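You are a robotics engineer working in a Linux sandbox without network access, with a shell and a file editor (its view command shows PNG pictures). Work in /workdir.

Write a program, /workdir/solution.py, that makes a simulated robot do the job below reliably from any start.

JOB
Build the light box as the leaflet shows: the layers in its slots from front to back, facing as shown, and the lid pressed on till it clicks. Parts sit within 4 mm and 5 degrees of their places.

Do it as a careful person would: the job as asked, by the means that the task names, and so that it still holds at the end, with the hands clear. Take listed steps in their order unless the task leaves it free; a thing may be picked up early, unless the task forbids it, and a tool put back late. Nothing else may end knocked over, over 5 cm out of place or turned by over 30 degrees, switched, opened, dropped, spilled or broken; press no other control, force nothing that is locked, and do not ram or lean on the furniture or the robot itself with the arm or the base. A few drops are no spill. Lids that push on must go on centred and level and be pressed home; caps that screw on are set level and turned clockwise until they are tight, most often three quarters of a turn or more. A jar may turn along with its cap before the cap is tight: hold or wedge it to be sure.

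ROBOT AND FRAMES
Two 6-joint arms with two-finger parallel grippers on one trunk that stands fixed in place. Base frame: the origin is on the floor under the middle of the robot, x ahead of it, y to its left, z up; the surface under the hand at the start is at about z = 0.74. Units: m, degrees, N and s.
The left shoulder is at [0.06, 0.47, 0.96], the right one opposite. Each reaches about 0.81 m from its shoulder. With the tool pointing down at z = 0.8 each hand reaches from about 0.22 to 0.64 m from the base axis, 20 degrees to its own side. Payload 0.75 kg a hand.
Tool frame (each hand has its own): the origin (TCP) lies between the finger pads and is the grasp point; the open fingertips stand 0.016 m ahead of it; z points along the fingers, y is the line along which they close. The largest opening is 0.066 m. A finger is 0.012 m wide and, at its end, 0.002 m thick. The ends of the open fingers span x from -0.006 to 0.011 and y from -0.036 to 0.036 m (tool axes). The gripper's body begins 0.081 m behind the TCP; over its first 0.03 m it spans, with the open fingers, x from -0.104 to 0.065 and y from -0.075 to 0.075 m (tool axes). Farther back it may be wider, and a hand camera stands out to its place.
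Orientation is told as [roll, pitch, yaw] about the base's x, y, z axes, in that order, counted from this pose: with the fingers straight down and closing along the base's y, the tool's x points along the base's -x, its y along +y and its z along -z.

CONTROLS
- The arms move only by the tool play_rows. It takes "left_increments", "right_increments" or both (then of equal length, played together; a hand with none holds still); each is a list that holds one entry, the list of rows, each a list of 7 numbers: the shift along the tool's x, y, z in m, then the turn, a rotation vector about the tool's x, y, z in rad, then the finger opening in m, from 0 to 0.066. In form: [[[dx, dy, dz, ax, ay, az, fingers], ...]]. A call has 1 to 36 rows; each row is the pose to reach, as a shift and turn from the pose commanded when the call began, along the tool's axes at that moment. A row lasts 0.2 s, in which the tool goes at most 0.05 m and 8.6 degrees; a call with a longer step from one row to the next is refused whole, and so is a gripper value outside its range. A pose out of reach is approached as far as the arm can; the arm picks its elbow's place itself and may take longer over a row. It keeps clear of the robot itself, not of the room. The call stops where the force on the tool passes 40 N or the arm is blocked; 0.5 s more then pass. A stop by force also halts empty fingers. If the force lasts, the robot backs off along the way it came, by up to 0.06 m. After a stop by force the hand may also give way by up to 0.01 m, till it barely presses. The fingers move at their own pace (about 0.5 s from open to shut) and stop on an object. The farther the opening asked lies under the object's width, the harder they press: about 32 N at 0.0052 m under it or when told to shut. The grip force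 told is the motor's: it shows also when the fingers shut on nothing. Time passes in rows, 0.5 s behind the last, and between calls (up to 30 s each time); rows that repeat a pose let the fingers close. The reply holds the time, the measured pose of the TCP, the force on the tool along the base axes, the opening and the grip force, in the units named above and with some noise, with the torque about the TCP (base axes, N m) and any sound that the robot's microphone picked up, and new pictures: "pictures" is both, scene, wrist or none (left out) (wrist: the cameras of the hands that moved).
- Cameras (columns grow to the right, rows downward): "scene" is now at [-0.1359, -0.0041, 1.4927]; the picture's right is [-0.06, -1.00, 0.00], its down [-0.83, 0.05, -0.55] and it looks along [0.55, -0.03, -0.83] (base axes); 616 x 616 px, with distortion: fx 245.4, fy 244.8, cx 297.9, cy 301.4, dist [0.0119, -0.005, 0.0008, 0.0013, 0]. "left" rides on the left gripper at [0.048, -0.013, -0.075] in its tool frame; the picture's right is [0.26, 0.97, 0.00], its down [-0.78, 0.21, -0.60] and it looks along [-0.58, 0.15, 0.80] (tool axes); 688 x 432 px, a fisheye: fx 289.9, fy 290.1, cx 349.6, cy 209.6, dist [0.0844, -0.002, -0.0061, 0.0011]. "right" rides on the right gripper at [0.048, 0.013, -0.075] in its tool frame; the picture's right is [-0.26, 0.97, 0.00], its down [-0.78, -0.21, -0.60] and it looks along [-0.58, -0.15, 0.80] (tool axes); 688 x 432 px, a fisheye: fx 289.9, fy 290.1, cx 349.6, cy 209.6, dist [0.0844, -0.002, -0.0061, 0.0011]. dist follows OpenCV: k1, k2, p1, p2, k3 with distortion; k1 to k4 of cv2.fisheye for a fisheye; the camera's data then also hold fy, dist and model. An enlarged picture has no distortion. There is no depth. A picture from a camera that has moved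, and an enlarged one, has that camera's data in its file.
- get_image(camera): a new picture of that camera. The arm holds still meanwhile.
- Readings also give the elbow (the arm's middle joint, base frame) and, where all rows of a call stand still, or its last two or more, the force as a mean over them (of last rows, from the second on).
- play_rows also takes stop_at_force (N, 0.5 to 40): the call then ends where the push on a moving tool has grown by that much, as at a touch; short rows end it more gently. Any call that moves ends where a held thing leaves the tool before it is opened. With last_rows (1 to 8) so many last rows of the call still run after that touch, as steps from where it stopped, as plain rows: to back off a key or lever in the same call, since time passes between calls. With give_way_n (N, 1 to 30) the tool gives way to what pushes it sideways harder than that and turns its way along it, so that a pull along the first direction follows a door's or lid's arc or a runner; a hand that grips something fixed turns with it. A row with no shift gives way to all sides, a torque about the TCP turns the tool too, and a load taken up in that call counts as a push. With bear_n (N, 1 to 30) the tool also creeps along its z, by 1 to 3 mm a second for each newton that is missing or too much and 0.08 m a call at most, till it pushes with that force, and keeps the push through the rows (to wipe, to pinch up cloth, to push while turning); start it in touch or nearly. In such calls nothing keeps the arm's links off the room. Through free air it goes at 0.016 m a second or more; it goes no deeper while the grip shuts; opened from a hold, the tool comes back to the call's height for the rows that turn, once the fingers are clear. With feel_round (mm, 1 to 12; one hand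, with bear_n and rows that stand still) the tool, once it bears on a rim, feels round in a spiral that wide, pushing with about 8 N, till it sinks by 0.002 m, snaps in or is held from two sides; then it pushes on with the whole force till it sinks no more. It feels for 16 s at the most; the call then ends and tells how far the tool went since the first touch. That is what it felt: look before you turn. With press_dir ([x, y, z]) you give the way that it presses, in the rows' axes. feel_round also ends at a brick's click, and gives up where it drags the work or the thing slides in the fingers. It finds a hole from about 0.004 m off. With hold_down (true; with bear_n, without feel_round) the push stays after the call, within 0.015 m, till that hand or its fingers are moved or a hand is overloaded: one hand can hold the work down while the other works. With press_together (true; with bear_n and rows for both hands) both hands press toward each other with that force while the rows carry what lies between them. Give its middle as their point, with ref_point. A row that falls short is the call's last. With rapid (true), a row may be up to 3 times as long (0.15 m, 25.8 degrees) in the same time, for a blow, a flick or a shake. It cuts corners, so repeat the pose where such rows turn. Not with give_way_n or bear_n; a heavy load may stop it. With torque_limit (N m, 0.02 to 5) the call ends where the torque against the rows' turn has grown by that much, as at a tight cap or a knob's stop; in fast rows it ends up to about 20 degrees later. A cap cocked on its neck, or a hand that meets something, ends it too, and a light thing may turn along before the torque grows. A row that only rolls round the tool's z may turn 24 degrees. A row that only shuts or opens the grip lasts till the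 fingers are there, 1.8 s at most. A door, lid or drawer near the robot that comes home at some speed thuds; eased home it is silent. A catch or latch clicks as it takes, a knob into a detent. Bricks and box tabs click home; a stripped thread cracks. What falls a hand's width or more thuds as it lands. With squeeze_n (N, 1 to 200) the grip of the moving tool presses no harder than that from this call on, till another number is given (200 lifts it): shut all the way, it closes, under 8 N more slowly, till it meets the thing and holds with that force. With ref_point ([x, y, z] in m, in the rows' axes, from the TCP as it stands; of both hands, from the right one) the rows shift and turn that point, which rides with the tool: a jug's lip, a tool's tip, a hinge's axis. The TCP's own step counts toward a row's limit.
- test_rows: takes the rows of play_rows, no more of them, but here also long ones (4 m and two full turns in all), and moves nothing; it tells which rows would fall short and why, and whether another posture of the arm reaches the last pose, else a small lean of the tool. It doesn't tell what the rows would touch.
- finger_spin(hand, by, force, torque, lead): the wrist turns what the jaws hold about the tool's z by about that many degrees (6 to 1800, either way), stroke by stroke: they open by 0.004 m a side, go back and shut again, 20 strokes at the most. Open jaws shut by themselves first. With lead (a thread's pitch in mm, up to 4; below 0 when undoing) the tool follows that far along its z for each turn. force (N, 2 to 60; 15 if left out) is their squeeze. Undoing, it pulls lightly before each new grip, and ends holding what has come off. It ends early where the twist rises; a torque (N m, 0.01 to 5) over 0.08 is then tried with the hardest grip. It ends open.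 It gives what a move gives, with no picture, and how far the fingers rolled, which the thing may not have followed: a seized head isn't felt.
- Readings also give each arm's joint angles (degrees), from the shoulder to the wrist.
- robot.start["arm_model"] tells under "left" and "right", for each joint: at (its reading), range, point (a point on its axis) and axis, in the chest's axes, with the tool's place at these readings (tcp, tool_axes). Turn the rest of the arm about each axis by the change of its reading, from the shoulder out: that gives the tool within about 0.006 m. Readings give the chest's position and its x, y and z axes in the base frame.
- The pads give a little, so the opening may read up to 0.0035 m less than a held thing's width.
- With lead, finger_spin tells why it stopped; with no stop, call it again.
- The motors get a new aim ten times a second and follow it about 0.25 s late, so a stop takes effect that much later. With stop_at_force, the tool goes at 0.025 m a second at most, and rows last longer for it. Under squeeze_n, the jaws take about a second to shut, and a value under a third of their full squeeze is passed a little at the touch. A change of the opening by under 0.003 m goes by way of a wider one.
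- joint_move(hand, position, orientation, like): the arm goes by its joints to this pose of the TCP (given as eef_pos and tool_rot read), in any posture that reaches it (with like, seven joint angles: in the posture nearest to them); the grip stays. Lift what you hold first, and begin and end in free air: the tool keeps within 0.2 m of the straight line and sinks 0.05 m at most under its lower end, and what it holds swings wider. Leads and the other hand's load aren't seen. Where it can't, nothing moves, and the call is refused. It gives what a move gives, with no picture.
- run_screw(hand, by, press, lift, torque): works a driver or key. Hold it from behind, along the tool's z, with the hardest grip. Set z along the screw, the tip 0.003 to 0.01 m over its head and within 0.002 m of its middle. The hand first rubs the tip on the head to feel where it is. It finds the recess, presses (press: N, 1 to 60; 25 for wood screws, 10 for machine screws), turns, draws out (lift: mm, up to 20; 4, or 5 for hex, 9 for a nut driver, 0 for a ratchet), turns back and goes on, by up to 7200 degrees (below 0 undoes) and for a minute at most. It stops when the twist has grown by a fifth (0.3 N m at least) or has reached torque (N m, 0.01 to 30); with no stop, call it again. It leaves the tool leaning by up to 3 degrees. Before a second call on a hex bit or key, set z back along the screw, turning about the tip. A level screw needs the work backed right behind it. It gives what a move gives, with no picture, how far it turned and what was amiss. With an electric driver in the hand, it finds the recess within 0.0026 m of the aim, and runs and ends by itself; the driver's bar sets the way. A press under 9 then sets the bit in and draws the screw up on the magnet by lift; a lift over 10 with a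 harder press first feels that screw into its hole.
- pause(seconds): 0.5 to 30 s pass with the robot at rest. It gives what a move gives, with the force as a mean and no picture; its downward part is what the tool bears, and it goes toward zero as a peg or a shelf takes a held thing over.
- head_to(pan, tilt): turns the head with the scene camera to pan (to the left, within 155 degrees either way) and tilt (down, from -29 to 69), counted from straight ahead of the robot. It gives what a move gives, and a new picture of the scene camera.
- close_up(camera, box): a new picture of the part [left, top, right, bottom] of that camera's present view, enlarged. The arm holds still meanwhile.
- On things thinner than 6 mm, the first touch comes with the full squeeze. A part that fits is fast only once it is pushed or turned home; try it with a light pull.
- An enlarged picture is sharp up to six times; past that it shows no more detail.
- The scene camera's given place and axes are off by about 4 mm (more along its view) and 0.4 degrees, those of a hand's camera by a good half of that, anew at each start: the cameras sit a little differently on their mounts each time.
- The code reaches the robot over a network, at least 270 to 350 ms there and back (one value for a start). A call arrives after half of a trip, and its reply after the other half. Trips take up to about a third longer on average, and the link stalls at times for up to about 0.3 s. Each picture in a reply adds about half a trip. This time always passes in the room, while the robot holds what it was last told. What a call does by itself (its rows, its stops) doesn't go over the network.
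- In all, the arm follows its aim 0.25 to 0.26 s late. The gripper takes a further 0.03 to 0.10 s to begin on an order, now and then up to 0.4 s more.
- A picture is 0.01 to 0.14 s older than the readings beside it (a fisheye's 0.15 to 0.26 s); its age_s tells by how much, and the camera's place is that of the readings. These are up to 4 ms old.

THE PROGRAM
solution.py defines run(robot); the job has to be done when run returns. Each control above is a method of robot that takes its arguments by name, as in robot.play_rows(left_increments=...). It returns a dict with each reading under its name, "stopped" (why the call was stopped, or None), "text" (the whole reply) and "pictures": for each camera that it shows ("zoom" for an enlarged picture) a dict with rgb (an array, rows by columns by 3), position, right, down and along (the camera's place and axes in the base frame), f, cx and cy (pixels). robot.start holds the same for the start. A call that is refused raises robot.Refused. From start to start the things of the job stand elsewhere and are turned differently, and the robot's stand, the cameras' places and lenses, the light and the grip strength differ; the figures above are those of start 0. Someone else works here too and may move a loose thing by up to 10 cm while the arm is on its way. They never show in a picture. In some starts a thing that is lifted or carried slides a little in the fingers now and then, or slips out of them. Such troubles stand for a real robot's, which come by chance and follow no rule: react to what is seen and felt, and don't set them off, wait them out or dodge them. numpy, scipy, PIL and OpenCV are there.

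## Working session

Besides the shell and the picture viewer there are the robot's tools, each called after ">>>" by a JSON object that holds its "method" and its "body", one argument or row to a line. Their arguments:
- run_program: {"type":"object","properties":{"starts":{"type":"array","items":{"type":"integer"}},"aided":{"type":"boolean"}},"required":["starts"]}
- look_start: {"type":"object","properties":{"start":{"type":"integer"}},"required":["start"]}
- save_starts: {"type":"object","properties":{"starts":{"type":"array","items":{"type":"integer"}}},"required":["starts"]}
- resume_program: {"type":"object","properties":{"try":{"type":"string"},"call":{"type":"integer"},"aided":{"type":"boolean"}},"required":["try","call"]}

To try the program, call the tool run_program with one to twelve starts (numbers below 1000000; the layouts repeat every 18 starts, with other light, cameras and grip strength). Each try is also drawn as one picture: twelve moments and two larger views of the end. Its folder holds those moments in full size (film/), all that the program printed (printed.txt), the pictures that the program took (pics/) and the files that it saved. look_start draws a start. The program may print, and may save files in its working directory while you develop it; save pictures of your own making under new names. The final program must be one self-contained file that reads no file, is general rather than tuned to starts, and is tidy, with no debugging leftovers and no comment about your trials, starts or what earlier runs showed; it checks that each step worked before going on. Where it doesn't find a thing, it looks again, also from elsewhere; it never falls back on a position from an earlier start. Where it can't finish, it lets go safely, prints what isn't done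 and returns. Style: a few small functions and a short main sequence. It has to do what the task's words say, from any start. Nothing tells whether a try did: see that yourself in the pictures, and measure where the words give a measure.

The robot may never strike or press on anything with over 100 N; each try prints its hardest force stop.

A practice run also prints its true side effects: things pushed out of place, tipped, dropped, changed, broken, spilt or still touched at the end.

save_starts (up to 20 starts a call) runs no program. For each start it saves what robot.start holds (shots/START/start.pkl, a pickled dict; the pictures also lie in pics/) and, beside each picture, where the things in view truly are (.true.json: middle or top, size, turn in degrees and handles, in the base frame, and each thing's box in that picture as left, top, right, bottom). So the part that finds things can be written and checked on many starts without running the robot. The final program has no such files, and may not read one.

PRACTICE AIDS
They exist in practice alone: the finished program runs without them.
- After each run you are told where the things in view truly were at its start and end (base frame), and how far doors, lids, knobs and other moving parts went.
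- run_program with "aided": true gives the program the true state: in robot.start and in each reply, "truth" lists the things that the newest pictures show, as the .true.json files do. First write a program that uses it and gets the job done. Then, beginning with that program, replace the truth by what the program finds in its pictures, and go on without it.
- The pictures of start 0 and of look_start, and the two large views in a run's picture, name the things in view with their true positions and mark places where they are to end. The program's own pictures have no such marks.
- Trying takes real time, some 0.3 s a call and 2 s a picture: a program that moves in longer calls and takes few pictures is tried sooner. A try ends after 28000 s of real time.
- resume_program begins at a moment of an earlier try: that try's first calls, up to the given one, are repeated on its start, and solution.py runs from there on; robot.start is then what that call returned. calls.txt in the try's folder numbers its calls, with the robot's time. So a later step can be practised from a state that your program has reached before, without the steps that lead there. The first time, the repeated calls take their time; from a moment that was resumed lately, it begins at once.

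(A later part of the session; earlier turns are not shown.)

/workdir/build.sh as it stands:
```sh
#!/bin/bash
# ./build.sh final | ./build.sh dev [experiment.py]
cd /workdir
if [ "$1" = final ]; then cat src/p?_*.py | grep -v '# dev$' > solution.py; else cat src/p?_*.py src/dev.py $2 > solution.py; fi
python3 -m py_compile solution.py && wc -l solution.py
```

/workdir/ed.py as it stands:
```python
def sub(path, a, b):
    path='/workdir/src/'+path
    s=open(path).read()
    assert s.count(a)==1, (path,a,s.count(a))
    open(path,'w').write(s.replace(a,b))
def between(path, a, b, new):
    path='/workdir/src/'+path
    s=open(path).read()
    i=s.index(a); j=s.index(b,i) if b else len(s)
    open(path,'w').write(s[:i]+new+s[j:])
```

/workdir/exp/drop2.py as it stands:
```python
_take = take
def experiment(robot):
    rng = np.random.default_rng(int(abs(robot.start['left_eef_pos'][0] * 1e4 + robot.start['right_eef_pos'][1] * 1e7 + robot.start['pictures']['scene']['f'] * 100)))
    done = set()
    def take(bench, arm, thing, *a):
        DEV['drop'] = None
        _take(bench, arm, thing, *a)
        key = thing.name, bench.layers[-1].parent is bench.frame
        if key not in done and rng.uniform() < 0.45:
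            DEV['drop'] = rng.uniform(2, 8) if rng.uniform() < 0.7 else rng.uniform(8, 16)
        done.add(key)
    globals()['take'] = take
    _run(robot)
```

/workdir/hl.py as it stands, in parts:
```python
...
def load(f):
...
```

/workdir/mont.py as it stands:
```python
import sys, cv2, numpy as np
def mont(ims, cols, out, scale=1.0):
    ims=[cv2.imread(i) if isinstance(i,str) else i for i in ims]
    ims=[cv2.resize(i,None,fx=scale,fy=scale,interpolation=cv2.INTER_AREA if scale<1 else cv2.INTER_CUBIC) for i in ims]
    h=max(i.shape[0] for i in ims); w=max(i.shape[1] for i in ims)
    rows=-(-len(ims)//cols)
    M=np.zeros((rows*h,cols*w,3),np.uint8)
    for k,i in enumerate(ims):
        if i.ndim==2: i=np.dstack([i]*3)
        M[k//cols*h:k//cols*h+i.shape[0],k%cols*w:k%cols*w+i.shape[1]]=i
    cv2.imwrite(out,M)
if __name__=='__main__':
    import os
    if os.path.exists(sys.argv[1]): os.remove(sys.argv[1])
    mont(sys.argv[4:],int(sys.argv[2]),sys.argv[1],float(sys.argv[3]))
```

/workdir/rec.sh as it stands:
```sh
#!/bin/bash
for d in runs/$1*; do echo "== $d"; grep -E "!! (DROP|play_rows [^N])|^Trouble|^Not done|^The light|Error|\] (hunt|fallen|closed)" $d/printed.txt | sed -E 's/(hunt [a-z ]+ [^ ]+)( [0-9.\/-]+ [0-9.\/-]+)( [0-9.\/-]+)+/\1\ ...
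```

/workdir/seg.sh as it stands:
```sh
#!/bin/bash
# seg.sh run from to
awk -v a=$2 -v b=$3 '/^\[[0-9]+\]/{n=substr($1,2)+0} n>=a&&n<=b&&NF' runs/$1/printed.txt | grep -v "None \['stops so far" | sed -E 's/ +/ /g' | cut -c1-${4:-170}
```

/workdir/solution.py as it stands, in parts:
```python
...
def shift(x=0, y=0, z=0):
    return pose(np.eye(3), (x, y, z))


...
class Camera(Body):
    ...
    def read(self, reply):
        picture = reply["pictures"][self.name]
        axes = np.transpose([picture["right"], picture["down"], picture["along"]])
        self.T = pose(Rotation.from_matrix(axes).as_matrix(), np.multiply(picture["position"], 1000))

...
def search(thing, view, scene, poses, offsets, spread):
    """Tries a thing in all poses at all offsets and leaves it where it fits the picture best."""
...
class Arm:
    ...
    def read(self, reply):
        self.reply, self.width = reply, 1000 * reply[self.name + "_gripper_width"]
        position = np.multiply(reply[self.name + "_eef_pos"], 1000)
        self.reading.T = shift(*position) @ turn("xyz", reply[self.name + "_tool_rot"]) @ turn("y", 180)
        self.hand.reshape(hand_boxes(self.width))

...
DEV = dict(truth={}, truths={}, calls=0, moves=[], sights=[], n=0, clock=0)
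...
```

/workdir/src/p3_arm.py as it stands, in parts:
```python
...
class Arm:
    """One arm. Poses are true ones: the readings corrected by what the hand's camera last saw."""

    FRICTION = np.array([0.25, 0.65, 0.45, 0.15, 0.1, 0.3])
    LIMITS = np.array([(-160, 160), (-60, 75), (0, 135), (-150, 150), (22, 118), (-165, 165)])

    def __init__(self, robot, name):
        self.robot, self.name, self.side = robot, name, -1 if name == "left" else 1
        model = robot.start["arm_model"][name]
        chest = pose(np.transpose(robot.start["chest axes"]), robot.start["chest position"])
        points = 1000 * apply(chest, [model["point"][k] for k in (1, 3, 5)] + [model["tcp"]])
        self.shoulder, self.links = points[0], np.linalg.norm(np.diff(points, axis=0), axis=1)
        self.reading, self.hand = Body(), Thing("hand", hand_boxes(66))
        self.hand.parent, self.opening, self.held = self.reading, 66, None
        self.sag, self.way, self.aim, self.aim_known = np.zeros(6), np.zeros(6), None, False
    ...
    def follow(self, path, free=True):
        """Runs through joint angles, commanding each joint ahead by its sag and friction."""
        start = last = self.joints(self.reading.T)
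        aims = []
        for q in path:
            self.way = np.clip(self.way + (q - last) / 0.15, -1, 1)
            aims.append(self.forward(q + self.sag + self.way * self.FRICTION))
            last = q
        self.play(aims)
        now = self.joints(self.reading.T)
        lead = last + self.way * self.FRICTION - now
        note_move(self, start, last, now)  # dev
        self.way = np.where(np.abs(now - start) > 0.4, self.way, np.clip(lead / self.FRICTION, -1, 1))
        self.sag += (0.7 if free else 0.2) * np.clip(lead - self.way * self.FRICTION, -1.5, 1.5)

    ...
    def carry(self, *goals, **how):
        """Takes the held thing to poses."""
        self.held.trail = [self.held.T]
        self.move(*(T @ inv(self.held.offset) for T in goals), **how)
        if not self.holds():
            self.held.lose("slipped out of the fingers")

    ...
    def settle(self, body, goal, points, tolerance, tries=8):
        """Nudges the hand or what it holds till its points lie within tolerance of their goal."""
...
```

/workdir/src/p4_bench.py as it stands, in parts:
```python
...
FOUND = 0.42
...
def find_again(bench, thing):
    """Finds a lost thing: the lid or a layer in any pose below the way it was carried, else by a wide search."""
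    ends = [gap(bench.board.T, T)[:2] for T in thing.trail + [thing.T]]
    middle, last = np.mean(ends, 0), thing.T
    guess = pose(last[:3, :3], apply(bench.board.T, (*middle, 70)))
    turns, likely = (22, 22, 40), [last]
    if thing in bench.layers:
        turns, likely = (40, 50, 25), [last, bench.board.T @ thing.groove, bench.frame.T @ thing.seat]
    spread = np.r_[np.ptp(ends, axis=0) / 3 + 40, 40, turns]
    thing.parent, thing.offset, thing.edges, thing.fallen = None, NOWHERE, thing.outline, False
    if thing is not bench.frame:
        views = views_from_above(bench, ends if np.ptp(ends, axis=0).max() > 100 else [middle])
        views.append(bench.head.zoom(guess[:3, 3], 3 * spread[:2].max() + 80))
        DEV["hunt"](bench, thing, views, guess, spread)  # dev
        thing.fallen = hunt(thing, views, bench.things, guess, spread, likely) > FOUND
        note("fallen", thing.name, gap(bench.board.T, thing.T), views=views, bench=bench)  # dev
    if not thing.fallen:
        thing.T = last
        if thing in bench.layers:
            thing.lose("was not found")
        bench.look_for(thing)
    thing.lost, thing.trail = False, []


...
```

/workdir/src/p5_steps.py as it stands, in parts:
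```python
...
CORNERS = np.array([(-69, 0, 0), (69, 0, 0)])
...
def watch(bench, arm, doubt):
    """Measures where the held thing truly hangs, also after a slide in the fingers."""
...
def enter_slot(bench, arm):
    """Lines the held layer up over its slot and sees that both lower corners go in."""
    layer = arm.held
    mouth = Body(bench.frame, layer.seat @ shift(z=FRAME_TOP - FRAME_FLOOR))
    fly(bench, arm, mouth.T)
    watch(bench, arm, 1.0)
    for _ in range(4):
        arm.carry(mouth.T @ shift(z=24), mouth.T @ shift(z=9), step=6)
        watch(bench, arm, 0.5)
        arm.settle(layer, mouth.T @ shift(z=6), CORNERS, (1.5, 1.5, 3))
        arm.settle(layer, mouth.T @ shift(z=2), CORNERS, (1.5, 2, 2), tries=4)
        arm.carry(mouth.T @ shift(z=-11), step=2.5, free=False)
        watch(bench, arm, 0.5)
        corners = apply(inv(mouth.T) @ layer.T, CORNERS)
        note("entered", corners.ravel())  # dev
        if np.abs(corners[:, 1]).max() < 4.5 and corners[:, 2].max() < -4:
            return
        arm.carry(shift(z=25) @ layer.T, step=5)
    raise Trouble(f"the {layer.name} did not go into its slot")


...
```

```bash
cd /workdir && ./seg.sh 022_start152 108 142 175 | grep -v choose; echo; grep -n "swing white" runs/022_start144/printed.txt
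```

```text
[113] locate frame 0.56 [-0. -0.7 -0.2 0. -0.1 0.1] | est-true [-7.1 0.7 0. ] yaw -87.8 -88.0 tilt 0
[113] sight left [0.57] [ 3.3 -9.2 1.7 -0.8 -2.1 -1.4] change [ 2.3 -0.1 1.9 0.6 -0.2 0. ]
[113] held black layer 0.91 [ -6. -4. -5.5 1.6 -11. 0.8] in frame [ 28.3 -42.4 155. -0.3 -11.3 2.2] | est-true [-7.9 0.8 -0.6] yaw -85.6 -86.0 tilt 11
[116] locate frame 0.59 [-0. -0.1 -0. 0. -0.1 -0. ] | est-true [-7.2 0.7 0.2] yaw -87.9 -88.0 tilt 0
[116] sight left [0.59] [ 2.9 -9.7 1.4 -0.9 -2. -1.4] change [-0.4 -0.5 -0.3 -0. 0.1 -0. ]
[116] held black layer 0.9 [ 2. 3.3 0.7 1.8 0.2 -2.2] in frame [ -3.5 -41.5 124.9 -4.1 -0.3 1.2] | est-true [-7.8 1.3 -0.5] yaw -86.7 -87.0 tilt 5
[120] settle 4 [1.3 0.5 2.8]
[124] settle 4 [0.9 2.2 2.2]
[127] locate frame 0.56 [-1.4 10.8 0.3 0. 0.1 -4.5] | est-true [-7.4 0.4 0.6] yaw -92.3 -92.0 tilt 0
[129] sight left [0.54] [ 3. -9.9 1.1 -0.8 -2. -1.4] change [ 0.1 -0.2 -0.2 0.1 -0. 0. ]
[129] held black layer 0.88 [ 0.2 0.1 0.1 -0.8 -0.7 0.1] in frame [ 4. -39.1 118.3 1. -0. 3.9] | est-true [-7.8 0.8 -0.6] yaw -88.4 -89.0 tilt 0
[129] entered [-64.8 -12.6 -1.7 72.9 -3.3 -1.6]
[133] locate frame 0.58 [-0.1 0.4 0.3 0.1 -0. 0. ] | est-true [-7.1 0.5 0.5] yaw -92.3 -92.0 tilt 0
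[133] sight left [0.54] [ 3.6 -9.3 1.7 -0.7 -2.2 -1.4] change [ 0.6 0.6 0.5 0.1 -0.2 -0.1]
[133] held black layer 0.89 [-0.5 -0.1 -0.6 -1.1 -0.7 1.2] in frame [ 1.9 -24.3 134. 1.8 -0.2 -0.6] | est-true [-8.5 0.9 -0. ] yaw -92.9 -93.0 tilt 1
[134] settle 1 [1.2 0.2 0.4]
[138] settle 4 [1.4 1. 0.9]
[141] locate frame 0.57 [-0.1 0.1 0. 0.1 0. -0.1] | est-true [-6.9 0.6 0.3] yaw -92.3 -92.0 tilt 0
[141] sight left [0.55] [ 3.3 -9.5 1.4 -0.7 -2.1 -1.5] change [-0.3 -0.3 -0.3 -0. 0.1 -0.1]
[141] held black layer 0.91 [ 0.2 0.4 -0. -0.1 0.2 -0. ] in frame [ -0.9 -30.5 116. 0.1 0.7 0.1] | est-true [-7.6 0.9 -0.3] yaw -92.2 -92.0 tilt 1
[141] entered [-69.9 0.6 -3.2 68.1 0.9 -4.9]

247:[302] !! DROP no, swing white diffuser 39 0
```

```bash
cd /workdir && python3 - <<'EOF'
import pickle, numpy as np
np.set_printoptions(precision=1,suppress=True,linewidth=200)
d=pickle.load(open('runs/022_start152/dev.pkl','rb'))
for m in d['moves']:
    if 103<=m[0]<=140: print(m[0],m[1][0],'goal',m[3],'err',m[4]-m[3],'sag',m[5][[0,1,2,4]])
EOF
./seg.sh 022_start144 312 335 175 | grep -v choose
```

```text
104 r goal [ 26.7  63.1  48.7  58.6  56.2 -95.1] err [ 0.2  0.1 -0.2  0.   0.1  0.3] sag [ 0.  -1.1 -0.8  0.2]
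105 r goal [ 26.7  64.3  48.9  59.4  55.5 -96.5] err [-0.   0.2 -0.4 -0.3  0.5  0. ] sag [-0.1 -1.2 -0.6  0.1]
107 r goal [ 26.7  62.1  48.1  57.5  57.2 -93.5] err [-0.   0.6 -0.  -0.1 -0.2  0.1] sag [-0.1 -1.3 -0.3 -0.3]
108 r goal [ 26.7  55.6  32.9  48.6  70.6 -73.7] err [ 0.   0.   0.9  0.2 -0.7 -0.2] sag [-0.1 -1.4 -0.3 -0.3]
109 r goal [ 28.6  60.4  20.6  37.9  78.4 -64.1] err [-0.1 -0.  -0.4  0.1  0.2 -0. ] sag [-0.1 -1.5 -1.   0.3]
110 r goal [ 28.4  60.7  19.2  37.9  79.1 -63.7] err [ 0.1 -0.4  0.3 -0.2  0.   0.2] sag [-0.  -1.5 -0.7  0.1]
111 r goal [ 57.4  66.6   8.1  24.5  69.6 -38.3] err [ 0.2 -1.7  3.4  0.4 -1.2 -1.1] sag [-0.  -1.2 -0.9  0.1]
114 r goal [ 56.1  56.6  37.7  40.7  44.5 -55.8] err [ 0.3  1.2 -1.3  0.3  1.3  0.5] sag [-0.1 -0.2 -2.   1. ]
117 r goal [ 56.9  55.   41.6  39.9  40.8 -57.9] err [ 0.6  0.8 -0.4 -0.3  0.4  0.7] sag [-0.4 -1.  -1.1  0.1]
118 r goal [ 56.9  55.   41.6  39.9  40.8 -57.9] err [-0.   0.3 -0.1  0.3  0.1 -0.7] sag [-0.8 -1.5 -0.8 -0.2]
119 r goal [ 56.9  55.   41.6  39.9  40.8 -57.9] err [-0.   0.2 -0.1 -0.3  0.1  0.7] sag [-0.8 -1.8 -0.8 -0.3]
120 r goal [ 56.9  55.   41.6  39.9  40.8 -57.9] err [-0.   0.2 -0.1 -0.4  0.1  0.5] sag [-0.8 -2.  -0.7 -0.4]
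121 r goal [ 56.9  55.2  42.1  40.4  40.3 -58.6] err [-0.1 -0.2 -0.3 -0.2 -0.   0.2] sag [-0.8 -2.1 -0.7 -0.5]
122 r goal [ 56.9  55.2  42.1  40.4  40.3 -58.6] err [-0.1 -0.3  0.2  0.4 -0.3 -0.7] sag [-0.8 -2.1 -0.5 -0.5]
123 r goal [ 56.9  55.2  42.1  40.4  40.3 -58.6] err [-0.1 -0.3  0.3  0.  -0.2 -0.1] sag [-0.8 -2.  -0.6 -0.4]
124 r goal [ 56.9  55.2  42.1  40.4  40.3 -58.6] err [-0.1 -0.2  0.1 -0.2 -0.1  0.1] sag [-0.7 -1.8 -0.6 -0.2]
125 r goal [ 56.9  55.7  43.7  42.1  38.7 -60.7] err [-0.1 -0.6 -0.3  0.1  0.1 -0.1] sag [-0.6 -1.6 -0.7 -0.1]
130 r goal [ 56.9  54.3  40.   39.   42.  -56.7] err [-0.   0.1  0.4 -0.2 -0.3 -0.1] sag [-0.6 -1.5 -0.6 -0.2]
131 r goal [ 57.1  55.7  40.   37.2  38.8 -52.8] err [-0.3 -0.3 -0.3 -0.1  0.1  0.1] sag [-0.6 -1.6 -0.9  0. ]
134 r goal [ 56.6  56.2  40.   39.7  39.2 -54.1] err [-0.1 -0.1  0.3  0.3  0.  -0.2] sag [-0.4 -1.4 -0.7 -0.1]
135 r goal [ 56.6  56.3  40.5  40.3  38.7 -54.7] err [-0.1  0.3 -0.2 -0.3  0.3  0.5] sag [-0.4 -1.3 -0.9 -0.1]
136 r goal [ 56.6  56.3  40.5  40.3  38.7 -54.7] err [-0.2  0.3  0.   0.1 -0.3 -0.4] sag [-0.3 -1.5 -0.8 -0.3]
137 r goal [ 56.6  56.3  40.5  40.3  38.7 -54.7] err [-0.2  0.1 -0.1  0.3 -0.2 -0.3] sag [-0.2 -1.7 -0.8 -0. ]
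138 r goal [ 56.6  56.3  40.5  40.3  38.7 -54.7] err [-0.1 -0.   0.2 -0.   0.1  0.3] sag [-0.1 -1.8 -0.7  0.1]
139 r goal [ 56.6  56.8  42.1  42.   37.2 -57. ] err [-0.1 -0.5 -0.1  0.4  0.3 -0.3] sag [-0.  -1.8 -0.7  0.1]
[312] took white diffuser 0.7 [ 1.2 -0. 0. 0.1 -0. 0.2] | est-true [-3.1 -5.6 4.6] yaw -88.4 -88.0 tilt 4
[319] locate frame 0.58 [-0. 0.1 -0. -0.1 0. -0. ] | est-true [-3. -5.3 4.4] yaw -100.1 -100.0 tilt 0
[319] sight left [0.53] [-4.6 -8.5 -0.2 -3.8 -0.4 1.8] change [ 1.2 -0.1 -1.1 -0.1 -0.1 -0.1]
[319] held white diffuser 0.16 [-11.2 -9.8 -4.4 8.9 -0.1 -3. ] in frame [ 10.3 -0.3 177.8 -10. -0.6 0.7] | est-true [-0.7 48.4 26.7] yaw -99.3 -95.0 tilt 42
[319] held white diffuser 0.71 [-13.2 -8. -19.1 4. -40.7 0.6] in frame [102.3 13.2 169.1 -4.1 -41.3 2.6] | est-true [-4.1 -5.3 4. ] yaw -95.1 -95.0 tilt 42
[322] locate frame 0.63 [-0. 0.2 0. -0. -0. 0. ] | est-true [-2.9 -5.2 4.4] yaw -100.1 -100.0 tilt 0
[322] sight left [0.56] [-5.2 -8.1 0.1 -3.7 -0.4 1.8] change [-0.6 0.3 0.4 0. 0. -0. ]
[322] held white diffuser 0.6 [ 9. 8. 2. -0.6 -16.3 1.6] in frame [ 34.3 40.1 130.7 0.7 -16.5 -0.2] | est-true [-4.1 -6.2 3.2] yaw -100.4 -101.0 tilt 18
[323] settle 1 [0.9 0.2 2. ]
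[324] settle 1 [0.3 0.4 0.3]
[327] locate frame 0.62 [-0. -0.2 0. -0.1 -0. 0. ] | est-true [-3. -5.2 4.4] yaw -100.1 -100.0 tilt 0
[327] sight left [0.55] [-5.5 -8.4 -0.1 -3.8 -0.3 1.7] change [-0.3 -0.2 -0.3 -0. 0. -0. ]
[327] held white diffuser 0.84 [ 5.9 5.4 -2.6 -1.7 -1.8 -0.5] in frame [ -0.8 38.4 116.8 -0.1 -1.3 -2.1] | est-true [-3.5 -4.8 3.7] yaw -102.2 -102.0 tilt 2
[327] entered [-69.8 9.8 -4.8 68.1 4.7 -1.6]
[331] locate frame 0.63 [ 0. 0.2 0.1 -0. -0. -0. ] | est-true [-2.9 -5.2 4.4] yaw -100.1 -100.0 tilt 0
[331] sight left [0.56] [-5.5 -8.3 -0.2 -3.8 -0.3 1.7] change [-0. 0.1 -0.1 0. 0. -0. ]
[331] held white diffuser 0.87 [ 1.2 -0.4 0.1 0.1 -0.1 0. ] in frame [ -0. 31. 129.6 -0.1 -0.1 0.1] | est-true [-4.3 -4.5 4.5] yaw -100.0 -100.0 tilt 1
[332] settle 1 [0.1 0.2 0.5]
[333] settle 1 [0.7 0.6 1. ]
```

```bash
cd /workdir && python3 - <<'EOF'
from ed import *
sub('p3_arm.py','self.sag += (0.7 if free else 0.2) * np.clip(lead - self.way * self.FRICTION, -1.5, 1.5)','''trust = 0.7 if free and last[2] > self.STRETCHED else 0.2
        self.sag += trust * np.clip(lead - self.way * self.FRICTION, -1.5, 1.5)''')
sub('p3_arm.py','''(22, 118), (-165, 165)])
''','''(22, 118), (-165, 165)])
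    STRETCHED = 22
''')
sub('p5_steps.py','''    for _ in range(4):
        arm.carry(mouth.T @ shift(z=24), mouth.T @ shift(z=9), step=6)
        watch(bench, arm, 0.5)
''','''    for _ in range(7):
        arm.settle(layer, mouth.T @ shift(z=21), CORNERS, (3, 2, 3), tries=4)
        watch(bench, arm, 0.6)
        if not arm.settle(layer, mouth.T @ shift(z=21), CORNERS, (6, 4, 6), tries=0):
            continue
''')
EOF
./build.sh dev exp/drop2.py; python3 - <<'EOF'
import solution as S, pickle
class R: start=pickle.load(open('shots/0/start.pkl','rb'))
print(S.Arm(R,'left').links)
EOF
```

```text
1454 solution.py
[305.8 300.1 199.8]
```

>>> {"method": "run_program", "body": {
  "starts": [158,160,163,165,170,173],
  "aided": true
}}

```text
start 158: the program ran to its end; ended at 952 s after 465 calls; force stops 0; side effects: none; picture: runs/023_start158/film.png
truly, at the start (base frame, m): oak light box frame middle [0.576, 0.21, 0.808], turned -179.0 degrees; clear front pane middle [0.483, 0.376, 0.807], turned -91.0 degrees; black card layer middle [0.55, -0.055, 0.807], turned -91.0 degrees; blue card layer middle [0.583, 0.375, 0.807], turned -91.0 degrees; purple card layer middle [0.451, -0.053, 0.807], turned -91.0 degrees; pink card layer middle [0.383, 0.378, 0.807], turned -91.0 degrees; orange card layer middle [0.533, 0.376, 0.807], turned -91.0 degrees; yellow card layer middle [0.5, -0.054, 0.807], turned -91.0 degrees; white diffuser sheet middle [0.4, -0.052, 0.807], turned -91.0 degrees; green lamp panel middle [0.432, 0.377, 0.808], turned -91.0 degrees; oak light box lid middle [0.391, 0.163, 0.773], turned -91.0 degrees; card layer board middle [0.478, 0.162, 0.751], turned -91.0 degrees
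truly, at the end (base frame, m): oak light box frame middle [0.391, 0.168, 0.808], turned -91.0 degrees; clear front pane middle [0.35, 0.168, 0.823], turned -91.0 degrees; black card layer middle [0.361, 0.169, 0.823], turned -91.0 degrees; blue card layer middle [0.371, 0.169, 0.823], turned -91.0 degrees; purple card layer middle [0.381, 0.169, 0.823], turned -91.0 degrees; pink card layer middle [0.392, 0.167, 0.823], turned -91.0 degrees; orange card layer middle [0.402, 0.167, 0.823], turned -91.0 degrees; yellow card layer middle [0.412, 0.167, 0.823], turned -91.0 degrees; white diffuser sheet middle [0.422, 0.191, 0.834], turned -95.0 degrees; green lamp panel middle [0.432, 0.377, 0.808], turned -91.0 degrees; oak light box lid middle [0.44, 0.592, 0.765], turned -1.0 degrees

start 160: the program ran to its end; ended at 773 s after 457 calls; force stops 0; side effects: none; picture: runs/023_start160/film.png
truly, at the start (base frame, m): oak light box frame middle [0.542, 0.06, 0.808], turned -90.0 degrees; clear front pane middle [0.482, 0.275, 0.807], turned -90.0 degrees; black card layer middle [0.556, -0.155, 0.807], turned -90.0 degrees; blue card layer middle [0.582, 0.275, 0.807], turned -90.0 degrees; purple card layer middle [0.457, -0.155, 0.807], turned -90.0 degrees; pink card layer middle [0.382, 0.275, 0.807], turned -90.0 degrees; orange card layer middle [0.532, 0.275, 0.807], turned -90.0 degrees; yellow card layer middle [0.506, -0.155, 0.807], turned -90.0 degrees; white diffuser sheet middle [0.406, -0.155, 0.807], turned -90.0 degrees; green lamp panel middle [0.43, 0.275, 0.808], turned -90.0 degrees; oak light box lid middle [0.393, 0.06, 0.773], turned -90.0 degrees; card layer board middle [0.48, 0.06, 0.751], turned -90.0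 degrees
truly, at the end (base frame, m): oak light box frame middle [0.4, 0.026, 0.808], turned -89.0 degrees; clear front pane middle [0.359, 0.026, 0.823], turned -88.0 degrees; black card layer middle [0.369, 0.026, 0.823], turned -89.0 degrees; blue card layer middle [0.379, 0.026, 0.823], turned -89.0 degrees; purple card layer middle [0.389, 0.027, 0.823], turned -89.0 degrees; pink card layer middle [0.4, 0.026, 0.823], turned -89.0 degrees; orange card layer middle [0.411, 0.026, 0.823], turned -89.0 degrees; white diffuser sheet middle [0.432, 0.027, 0.823], turned -89.0 degrees; green lamp panel middle [0.44, 0.027, 0.823], turned -89.0 degrees; oak light box lid middle [0.4, 0.026, 0.886], turned -89.0 degrees

start 163: the program ran to its end; ended at 487 s after 179 calls; force stops 0; side effects: none; picture: runs/023_start163/film.png
truly, at the start (base frame, m): oak light box frame middle [0.492, 0.11, 0.808], turned -90.0 degrees; clear front pane middle [0.432, 0.325, 0.807], turned -90.0 degrees; black card layer middle [0.506, -0.105, 0.807], turned -90.0 degrees; blue card layer middle [0.532, 0.325, 0.807], turned -90.0 degrees; purple card layer middle [0.407, -0.105, 0.807], turned -90.0 degrees; pink card layer middle [0.332, 0.325, 0.807], turned -90.0 degrees; orange card layer middle [0.482, 0.325, 0.807], turned -90.0 degrees; yellow card layer middle [0.456, -0.105, 0.807], turned -90.0 degrees; white diffuser sheet middle [0.356, -0.105, 0.807], turned -90.0 degrees; green lamp panel middle [0.38, 0.325, 0.808], turned -90.0 degrees; oak light box lid middle [0.343, 0.11, 0.773], turned -90.0 degrees; card layer board middle [0.43, 0.11, 0.751], turned -90.0 degrees
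truly, at the end (base frame, m): oak light box frame middle [0.355, 0.079, 0.808], turned -90.0 degrees; clear front pane middle [0.341, 0.284, 0.823], turned -180.0 degrees; black card layer middle [0.506, -0.105, 0.807], turned -90.0 degrees; blue card layer middle [0.532, 0.325, 0.807], turned -90.0 degrees; purple card layer middle [0.407, -0.105, 0.807], turned -90.0 degrees; pink card layer middle [0.327, 0.325, 0.807], turned -90.0 degrees; orange card layer middle [0.482, 0.325, 0.807], turned -90.0 degrees; yellow card layer middle [0.457, -0.105, 0.807], turned -90.0 degrees; white diffuser sheet middle [0.357, -0.105, 0.807], turned -90.0 degrees; green lamp panel middle [0.38, 0.325, 0.808], turned -90.0 degrees; oak light box lid middle [0.386, 0.537, 0.765], turned -1.0 degrees

start 165: the program ran to its end; ended at 695 s after 386 calls; force stops 0; side effects: none; picture: runs/023_start165/film.png
truly, at the start (base frame, m): oak light box frame middle [0.52, -0.028, 0.808], turned -131.0 degrees; clear front pane middle [0.431, 0.175, 0.807], turned -90.0 degrees; black card layer middle [0.506, -0.255, 0.807], turned -90.0 degrees; blue card layer middle [0.532, 0.175, 0.807], turned -90.0 degrees; purple card layer middle [0.407, -0.255, 0.807], turned -90.0 degrees; pink card layer middle [0.332, 0.175, 0.807], turned -90.0 degrees; orange card layer middle [0.482, 0.175, 0.807], turned -90.0 degrees; yellow card layer middle [0.456, -0.255, 0.807], turned -90.0 degrees; white diffuser sheet middle [0.356, -0.255, 0.807], turned -90.0 degrees; green lamp panel middle [0.38, 0.175, 0.808], turned -90.0 degrees; oak light box lid middle [0.343, -0.04, 0.773], turned -90.0 degrees; card layer board middle [0.43, -0.04, 0.751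], turned -90.0 degrees; light box leaflet middle [0.748, -0.092, 0.873], turned -92.0 degrees
truly, at the end (base frame, m): oak light box frame middle [0.351, -0.004, 0.808], turned -89.0 degrees; clear front pane middle [0.311, -0.005, 0.823], turned -89.0 degrees; black card layer middle [0.32, -0.005, 0.823], turned -89.0 degrees; blue card layer middle [0.331, -0.005, 0.823], turned -89.0 degrees; purple card layer middle [0.341, -0.004, 0.823], turned -89.0 degrees; pink card layer middle [0.352, -0.005, 0.823], turned -89.0 degrees; orange card layer middle [0.362, -0.005, 0.823], turned -89.0 degrees; yellow card layer middle [0.372, -0.005, 0.823], turned -89.0 degrees; white diffuser sheet middle [0.427, -0.259, 0.763], turned -91.0 degrees; green lamp panel middle [0.38, 0.175, 0.808], turned -90.0 degrees; oak light box lid middle [0.379, -0.456, 0.765], turned 1.0 degrees

start 170: the program ran to its end; ended at 360 s after 135 calls; force stops 0; side effects: light lid on the floor; picture: runs/023_start170/film.png
truly, at the start (base frame, m): oak light box frame middle [0.542, 0.16, 0.808], turned -90.0 degrees; clear front pane middle [0.482, 0.375, 0.807], turned -90.0 degrees; black card layer middle [0.556, -0.055, 0.807], turned -90.0 degrees; blue card layer middle [0.582, 0.375, 0.807], turned -90.0 degrees; purple card layer middle [0.457, -0.055, 0.807], turned -90.0 degrees; pink card layer middle [0.382, 0.375, 0.807], turned -90.0 degrees; orange card layer middle [0.532, 0.375, 0.807], turned -90.0 degrees; yellow card layer middle [0.506, -0.055, 0.807], turned -90.0 degrees; white diffuser sheet middle [0.406, -0.055, 0.807], turned -90.0 degrees; green lamp panel middle [0.43, 0.375, 0.808], turned -90.0 degrees;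 oak light box lid middle [0.393, 0.16, 0.773], turned -90.0 degrees; card layer board middle [0.48, 0.16, 0.751], turned -90.0 degrees
truly, at the end (base frame, m): oak light box frame middle [0.542, 0.16, 0.808], turned -90.0 degrees; clear front pane middle [0.48, 0.375, 0.807], turned -90.0 degrees; black card layer middle [0.556, -0.055, 0.807], turned -90.0 degrees; blue card layer middle [0.582, 0.375, 0.807], turned -90.0 degrees; purple card layer middle [0.457, -0.055, 0.807], turned -90.0 degrees; pink card layer middle [0.38, 0.383, 0.807], turned -90.0 degrees; orange card layer middle [0.532, 0.375, 0.807], turned -90.0 degrees; yellow card layer middle [0.506, -0.055, 0.807], turned -90.0 degrees; white diffuser sheet middle [0.406, -0.055, 0.807], turned -90.0 degrees; green lamp panel middle [0.432, 0.375, 0.808], turned -90.0 degrees; oak light box lid middle [-0.19, 0.301, 0.025], turned 31.0 degrees

start 173: the program ran to its end; ended at 331 s after 164 calls; force stops 0; side effects: none; picture: runs/023_start173/film.png
truly, at the start (base frame, m): oak light box frame middle [0.542, 0.11, 0.808], turned -90.0 degrees; clear front pane middle [0.482, 0.325, 0.807], turned -90.0 degrees; black card layer middle [0.556, -0.105, 0.807], turned -90.0 degrees; blue card layer middle [0.582, 0.325, 0.807], turned -90.0 degrees; purple card layer middle [0.457, -0.105, 0.807], turned -90.0 degrees; pink card layer middle [0.382, 0.325, 0.807], turned -90.0 degrees; orange card layer middle [0.532, 0.325, 0.807], turned -90.0 degrees; yellow card layer middle [0.506, -0.105, 0.807], turned -90.0 degrees; white diffuser sheet middle [0.406, -0.105, 0.807], turned -90.0 degrees; green lamp panel middle [0.43, 0.325, 0.808], turned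 -90.0 degrees; oak light box lid middle [0.393, 0.11, 0.773], turned -90.0 degrees; card layer board middle [0.48, 0.11, 0.751], turned -90.0 degrees
truly, at the end (base frame, m): oak light box frame middle [0.405, 0.085, 0.808], turned -100.0 degrees; clear front pane middle [0.364, 0.091, 0.823], turned -100.0 degrees; black card layer middle [0.581, -0.077, 0.763], turned -92.0 degrees; blue card layer middle [0.582, 0.325, 0.807], turned -90.0 degrees; purple card layer middle [0.457, -0.105, 0.807], turned -90.0 degrees; pink card layer middle [0.382, 0.325, 0.807], turned -90.0 degrees; orange card layer middle [0.532, 0.325, 0.807], turned -90.0 degrees; yellow card layer middle [0.507, -0.105, 0.807], turned -90.0 degrees; white diffuser sheet middle [0.407, -0.105, 0.807], turned -90.0 degrees; green lamp panel middle [0.43, 0.325, 0.808], turned -90.0 degrees; oak light box lid middle [0.437, 0.545, 0.765], turned 0.0 degrees
```

```bash
cd /workdir; ./rec.sh 023 135 | grep -v "fallen"; ls runs/023_start163/ov | grep fallen | tail -3
```

```text
== runs/023_start158
[36] !! play_rows stopped in row 6 (left hand): the held thing left the tool; the commanded pose is now the measured one ['stopped in r
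Trouble: the left arm was stopped: stopped in row 6 (left hand): the held thing left the tool; the commanded pose is now the measured o
[52] hunt lid 0.00/0.16 0.35/0.82 0.36/0.82 | est-true [-3.3 -2.3 -2.4] yaw -91.1 -91.0 tilt 0
[86] !! DROP frame 4 8 [ 2.2 -77. 6.8]
[182] !! DROP blue layer 2 6 [ -5. -108.5 138.7]
Trouble: the blue layer slipped out of the fingers
[205] hunt blue layer -0.00/0.22 -0.00/0.02 0.09/0.80 | est-true [-6.2 -1.8 -0. ] yaw -91.6 -92.0 tilt 0
[285] !! DROP orange layer 5 11 [-215.8 48.5 163.8]
Trouble: the orange layer slipped out of the fingers
[308] hunt orange layer -0.00/0.10 -0.00/0.17 -0.00/0.27 | est-true [-4.8 -2.7 -0.9] yaw -91.8 -91.0 tilt 14
[352] !! DROP yellow layer 4 10 [206. 13.1 163. ]
Trouble: the yellow layer slipped out of the fingers
[378] hunt yellow layer -0.00/0.11 -0.00/0.15 -0.00/0.40 | est-true [-5.8 -1.6 -1.4] yaw -97.7 -97.0 tilt 20
[420] !! DROP white diffuser 8 12 [213.1 -74.1 185.9]
Trouble: the white diffuser slipped out of the fingers
[448] hunt white diffuser 0.00/0.24 -0.00/0.30 0.00/0.46 | est-true [-110.5 -221.2 -124.9] yaw 179.4 -95.0 tilt 89
      4 Trouble: the white diffuser is out of reach
Not done: insert the white diffuser, insert the green lamp panel, press the lid on
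== runs/023_start160
[177] !! DROP purple layer 1 15 [ 34.4 -81.9 183.3]
Trouble: the purple layer is not in the fingers as it was
[204] hunt purple layer -0.00/0.19 -0.00/0.08 0.00/0.39 | est-true [ 1.8 4.1 -7.4] yaw -88.4 -89.0 tilt 20
[455] closed 0.81 113.23 [ 0. 0.1 112.9 0.1 -0.1 -0. ] | est-true [ 2.8 4.5 -7.4] yaw -88.6 -89.0 tilt 0
The light box is built.
== runs/023_start163
Trouble: the lid has been moved
[89] !! DROP clear pane 7 12 [-216.3 -1.5 184.6]
Trouble: the clear pane slipped out of the fingers
[117] hunt clear pane -0.00/0.21 0.00/0.31 0.01/0.59 | est-true [ -64.3 -207.9 -99.9] yaw 178.5 -180.0 tilt 90
Trouble: the clear pane was not found
[137] hunt clear pane -0.00/0.20 0.00/0.32 0.01/0.59 | est-true [ 268.3 -123.4 -17.9] yaw -137.8 -180.0 tilt 90
Trouble: the clear pane was not found
[157] hunt clear pane -0.00/0.19 -0.00/0.30 0.01/0.59 | est-true [ 265.6 -115.3 -14.1] yaw 20.5 -180.0 tilt 90
Trouble: the clear pane was not found
[177] hunt clear pane -0.00/0.20 0.00/0.31 0.01/0.49 | est-true [ 265.5 -115.1 -13.8] yaw 17.6 -180.0 tilt 90
Trouble: the clear pane was not found
Not done: insert the clear pane, insert the black layer, insert the blue layer, insert the purple layer, insert the pink layer, insert 
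== runs/023_start165
[249] !! DROP orange layer 5 9 [-32.7 -67.2 166.4]
Trouble: the orange layer is not in the fingers as it was
[277] hunt orange layer -0.00/0.17 -0.00/0.15 0.00/0.31 | est-true [-13.7 0.2 8. ] yaw -85.6 -86.0 tilt 30
[350] !! DROP white diffuser 4 8 [214.8 -73.8 25.8]
Trouble: the white diffuser slipped out of the fingers
[369] hunt white diffuser 0.00/0.18 -0.00/0.27 -0.00/0.31 | est-true [-10.5 -0.7 9.9] yaw -90.8 -91.0 tilt 90
      4 Trouble: there is no room for the fingers
Not done: insert the white diffuser, insert the green lamp panel, press the lid on
== runs/023_start170
[32] !! DROP lid 9 21 [ 0.5 -87.9 149.8]
Trouble: the lid slipped out of the fingers
[55] hunt lid 0.00/0.16 0.00/0.17 0.00/0.19 | est-true [585.9 71.9 804.1] yaw -88.4 31.0 tilt 0
Trouble: the lid was not found
[78] hunt lid 0.00/0.07 0.00/0.20 0.01/0.39 | est-true [629.5 73.4 754.3] yaw -87.4 31.0 tilt 0
Trouble: the lid was not found
[101] hunt lid 0.00/0.07 0.00/0.20 0.00/0.21 | est-true [630.3 67. 753.1] yaw -92.7 31.0 tilt 0
Trouble: the lid was not found
[124] hunt lid 0.00/0.06 0.00/0.21 0.00/0.19 | est-true [629.4 73.6 754.2] yaw -87.3 31.0 tilt 0
Trouble: the lid was not found
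Not done: set the lid aside, bring the frame into reach, insert the clear pane, insert the black layer, insert the blue layer, insert t
== runs/023_start173
Trouble: the frame has been moved
[121] !! DROP black layer 2 12 [219.6 72.8 166.3]
Trouble: the black layer slipped out of the fingers
[147] hunt black layer -0.00/0.21 0.00/0.23 -0.00/0.51 | est-true [-11.8 -0.2 2.9] yaw -91.5 -92.0 tilt 90
      4 Trouble: the black layer is out of reach
Not done: insert the black layer, insert the blue layer, insert the purple layer, insert the pink layer, insert the orange layer, inser
0177_fallen4.jpg
0177_fallen5.jpg
0177_fallen6.jpg
```

```bash
cd /workdir && grep "hunt white" runs/023_start158/printed.txt | cut -c1-220; ls runs/023_start158/ov/0448_fallen* | wc -l; python3 mont.py tmp/m.png 4 0.55 runs/023_start158/ov/0448_fallen[0-7].jpg runs/023_start163/ov/0117_fallen[0126].jpg
```

```text
[448] hunt white diffuser 0.00/0.24 -0.00/0.30 0.00/0.46 0.03/0.42 0.01/0.33 0.01/0.28 0.02/0.36 0.02/0.41 0.02/0.36 0.02/0.43 0.00/0.26 0.01/0.32 0.02/0.42 | est-true [-110.5 -221.2 -124.9] yaw 179.4 -95.0 tilt 89
7
```

View /workdir/tmp/m.png

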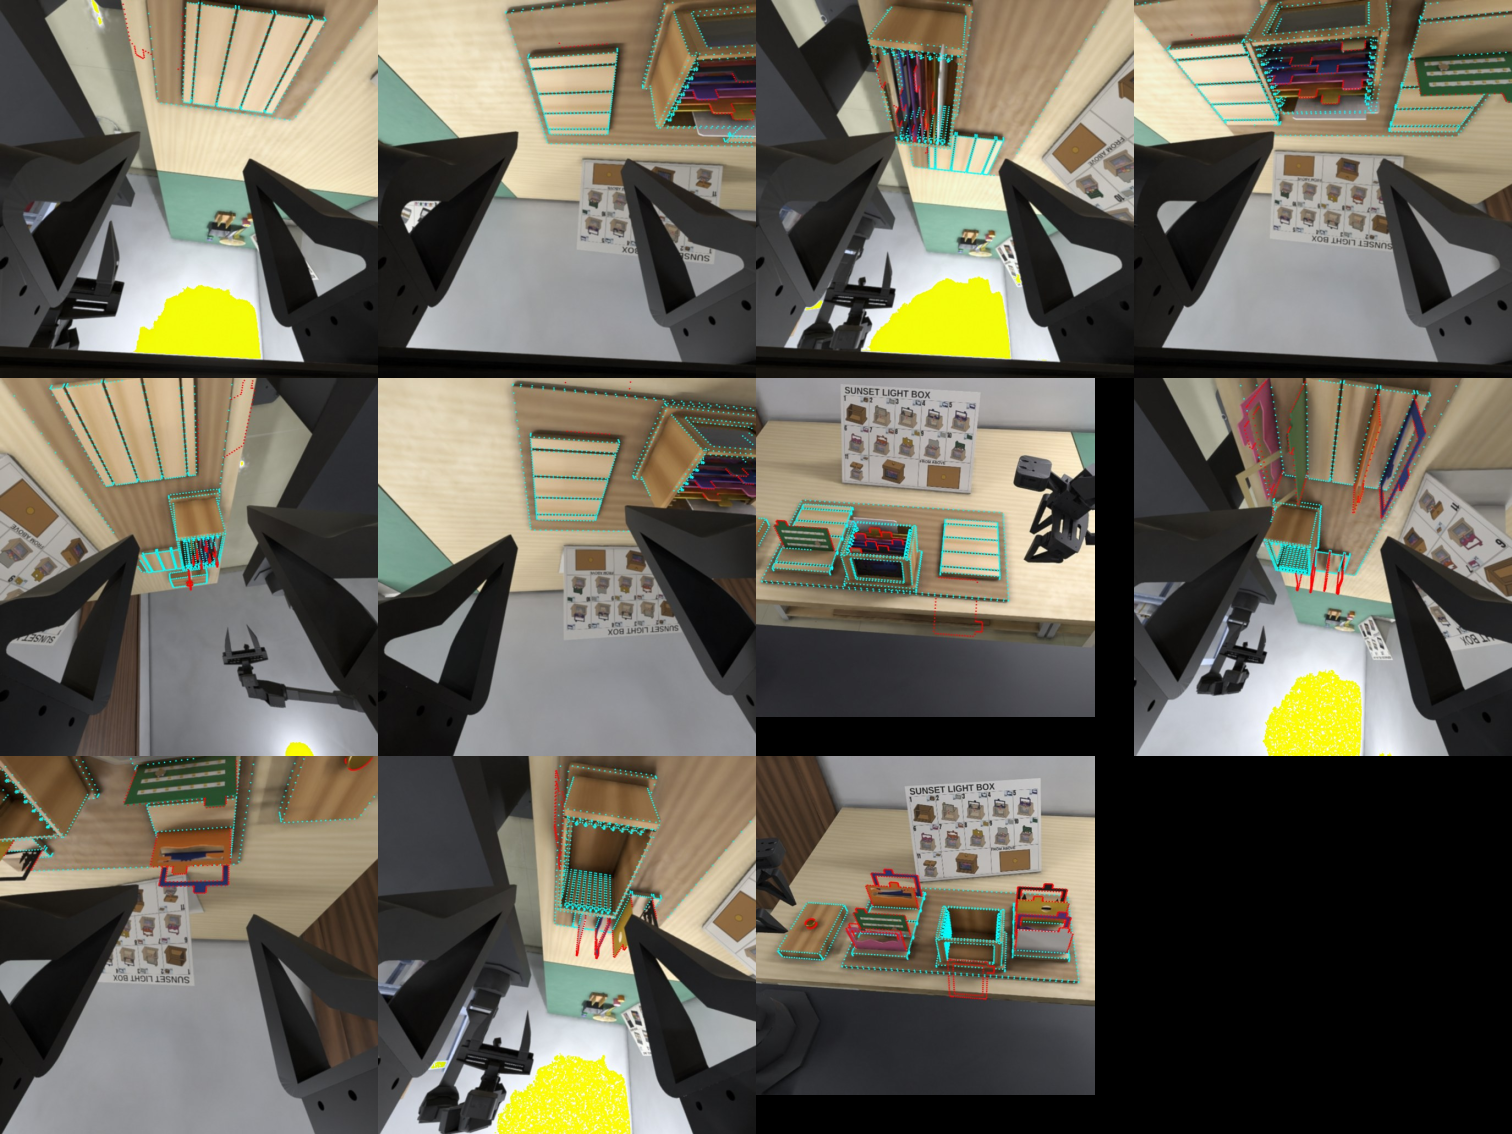

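```bash
cd /workdir && python3 - <<'EOF'
from ed import *
sub('p4_bench.py','guess, spread, likely) > FOUND','guess, spread, likely) > FOUND + 0.1')
EOF
cat > lint.py <<'EOF'
import ast,re,collections
s=open('/workdir/solution.py').read(); t=ast.parse(s)
for i,l in enumerate(s.split('\n'),1):
    if len(l)>120: print('long',i,len(l),l.strip()[:60])
    if re.search(r'\bnote|DEV|dev_|truth',l): print('dev',i,l)
loads=collections.Counter(n.id for n in ast.walk(t) if isinstance(n,ast.Name) and isinstance(n.ctx,ast.Load))+collections.Counter(n.attr for n in ast.walk(t) if isinstance(n,ast.Attribute) and isinstance(n.ctx,ast.Load))
for n in ast.walk(t):
    name=n.name if isinstance(n,(ast.FunctionDef,ast.ClassDef)) else n.attr if isinstance(n,ast.Attribute) and isinstance(n.ctx,ast.Store) else n.id if isinstance(n,ast.Name) and isinstance(n.ctx,ast.Store) else (n.asname or n.name) if isinstance(n,ast.alias) else None
    if name and not loads[name] and not name.startswith('_') and name!='run': print('unused',name,n.lineno)
    if isinstance(n,ast.FunctionDef):
        L={m.id for m in ast.walk(n) if isinstance(m,ast.Name) and isinstance(m.ctx,ast.Load)}
        for v in {m.id for m in ast.walk(n) if isinstance(m,ast.Name) and isinstance(m.ctx,ast.Store)}|{a.arg for a in n.args.args}:
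            if v not in L and v!='_': print('unused local',n.name,v)
        if n.end_lineno-n.lineno>26: print('big',n.name,n.end_lineno-n.lineno)
EOF
./build.sh final; python3 lint.py
```

```text
1309 solution.py
long 426 122 in_sight, in_all = (sum(len(seen_edges(thing, view, others)[
dev 553     """The robot, with a note of whether any of its replies told of a click."""
long 823 121 bars = [[apply(board.T @ groove @ turn("x", lean), TOP_BAR) 
big hunt 30
unused local __init__ strength
unused local standing z
```

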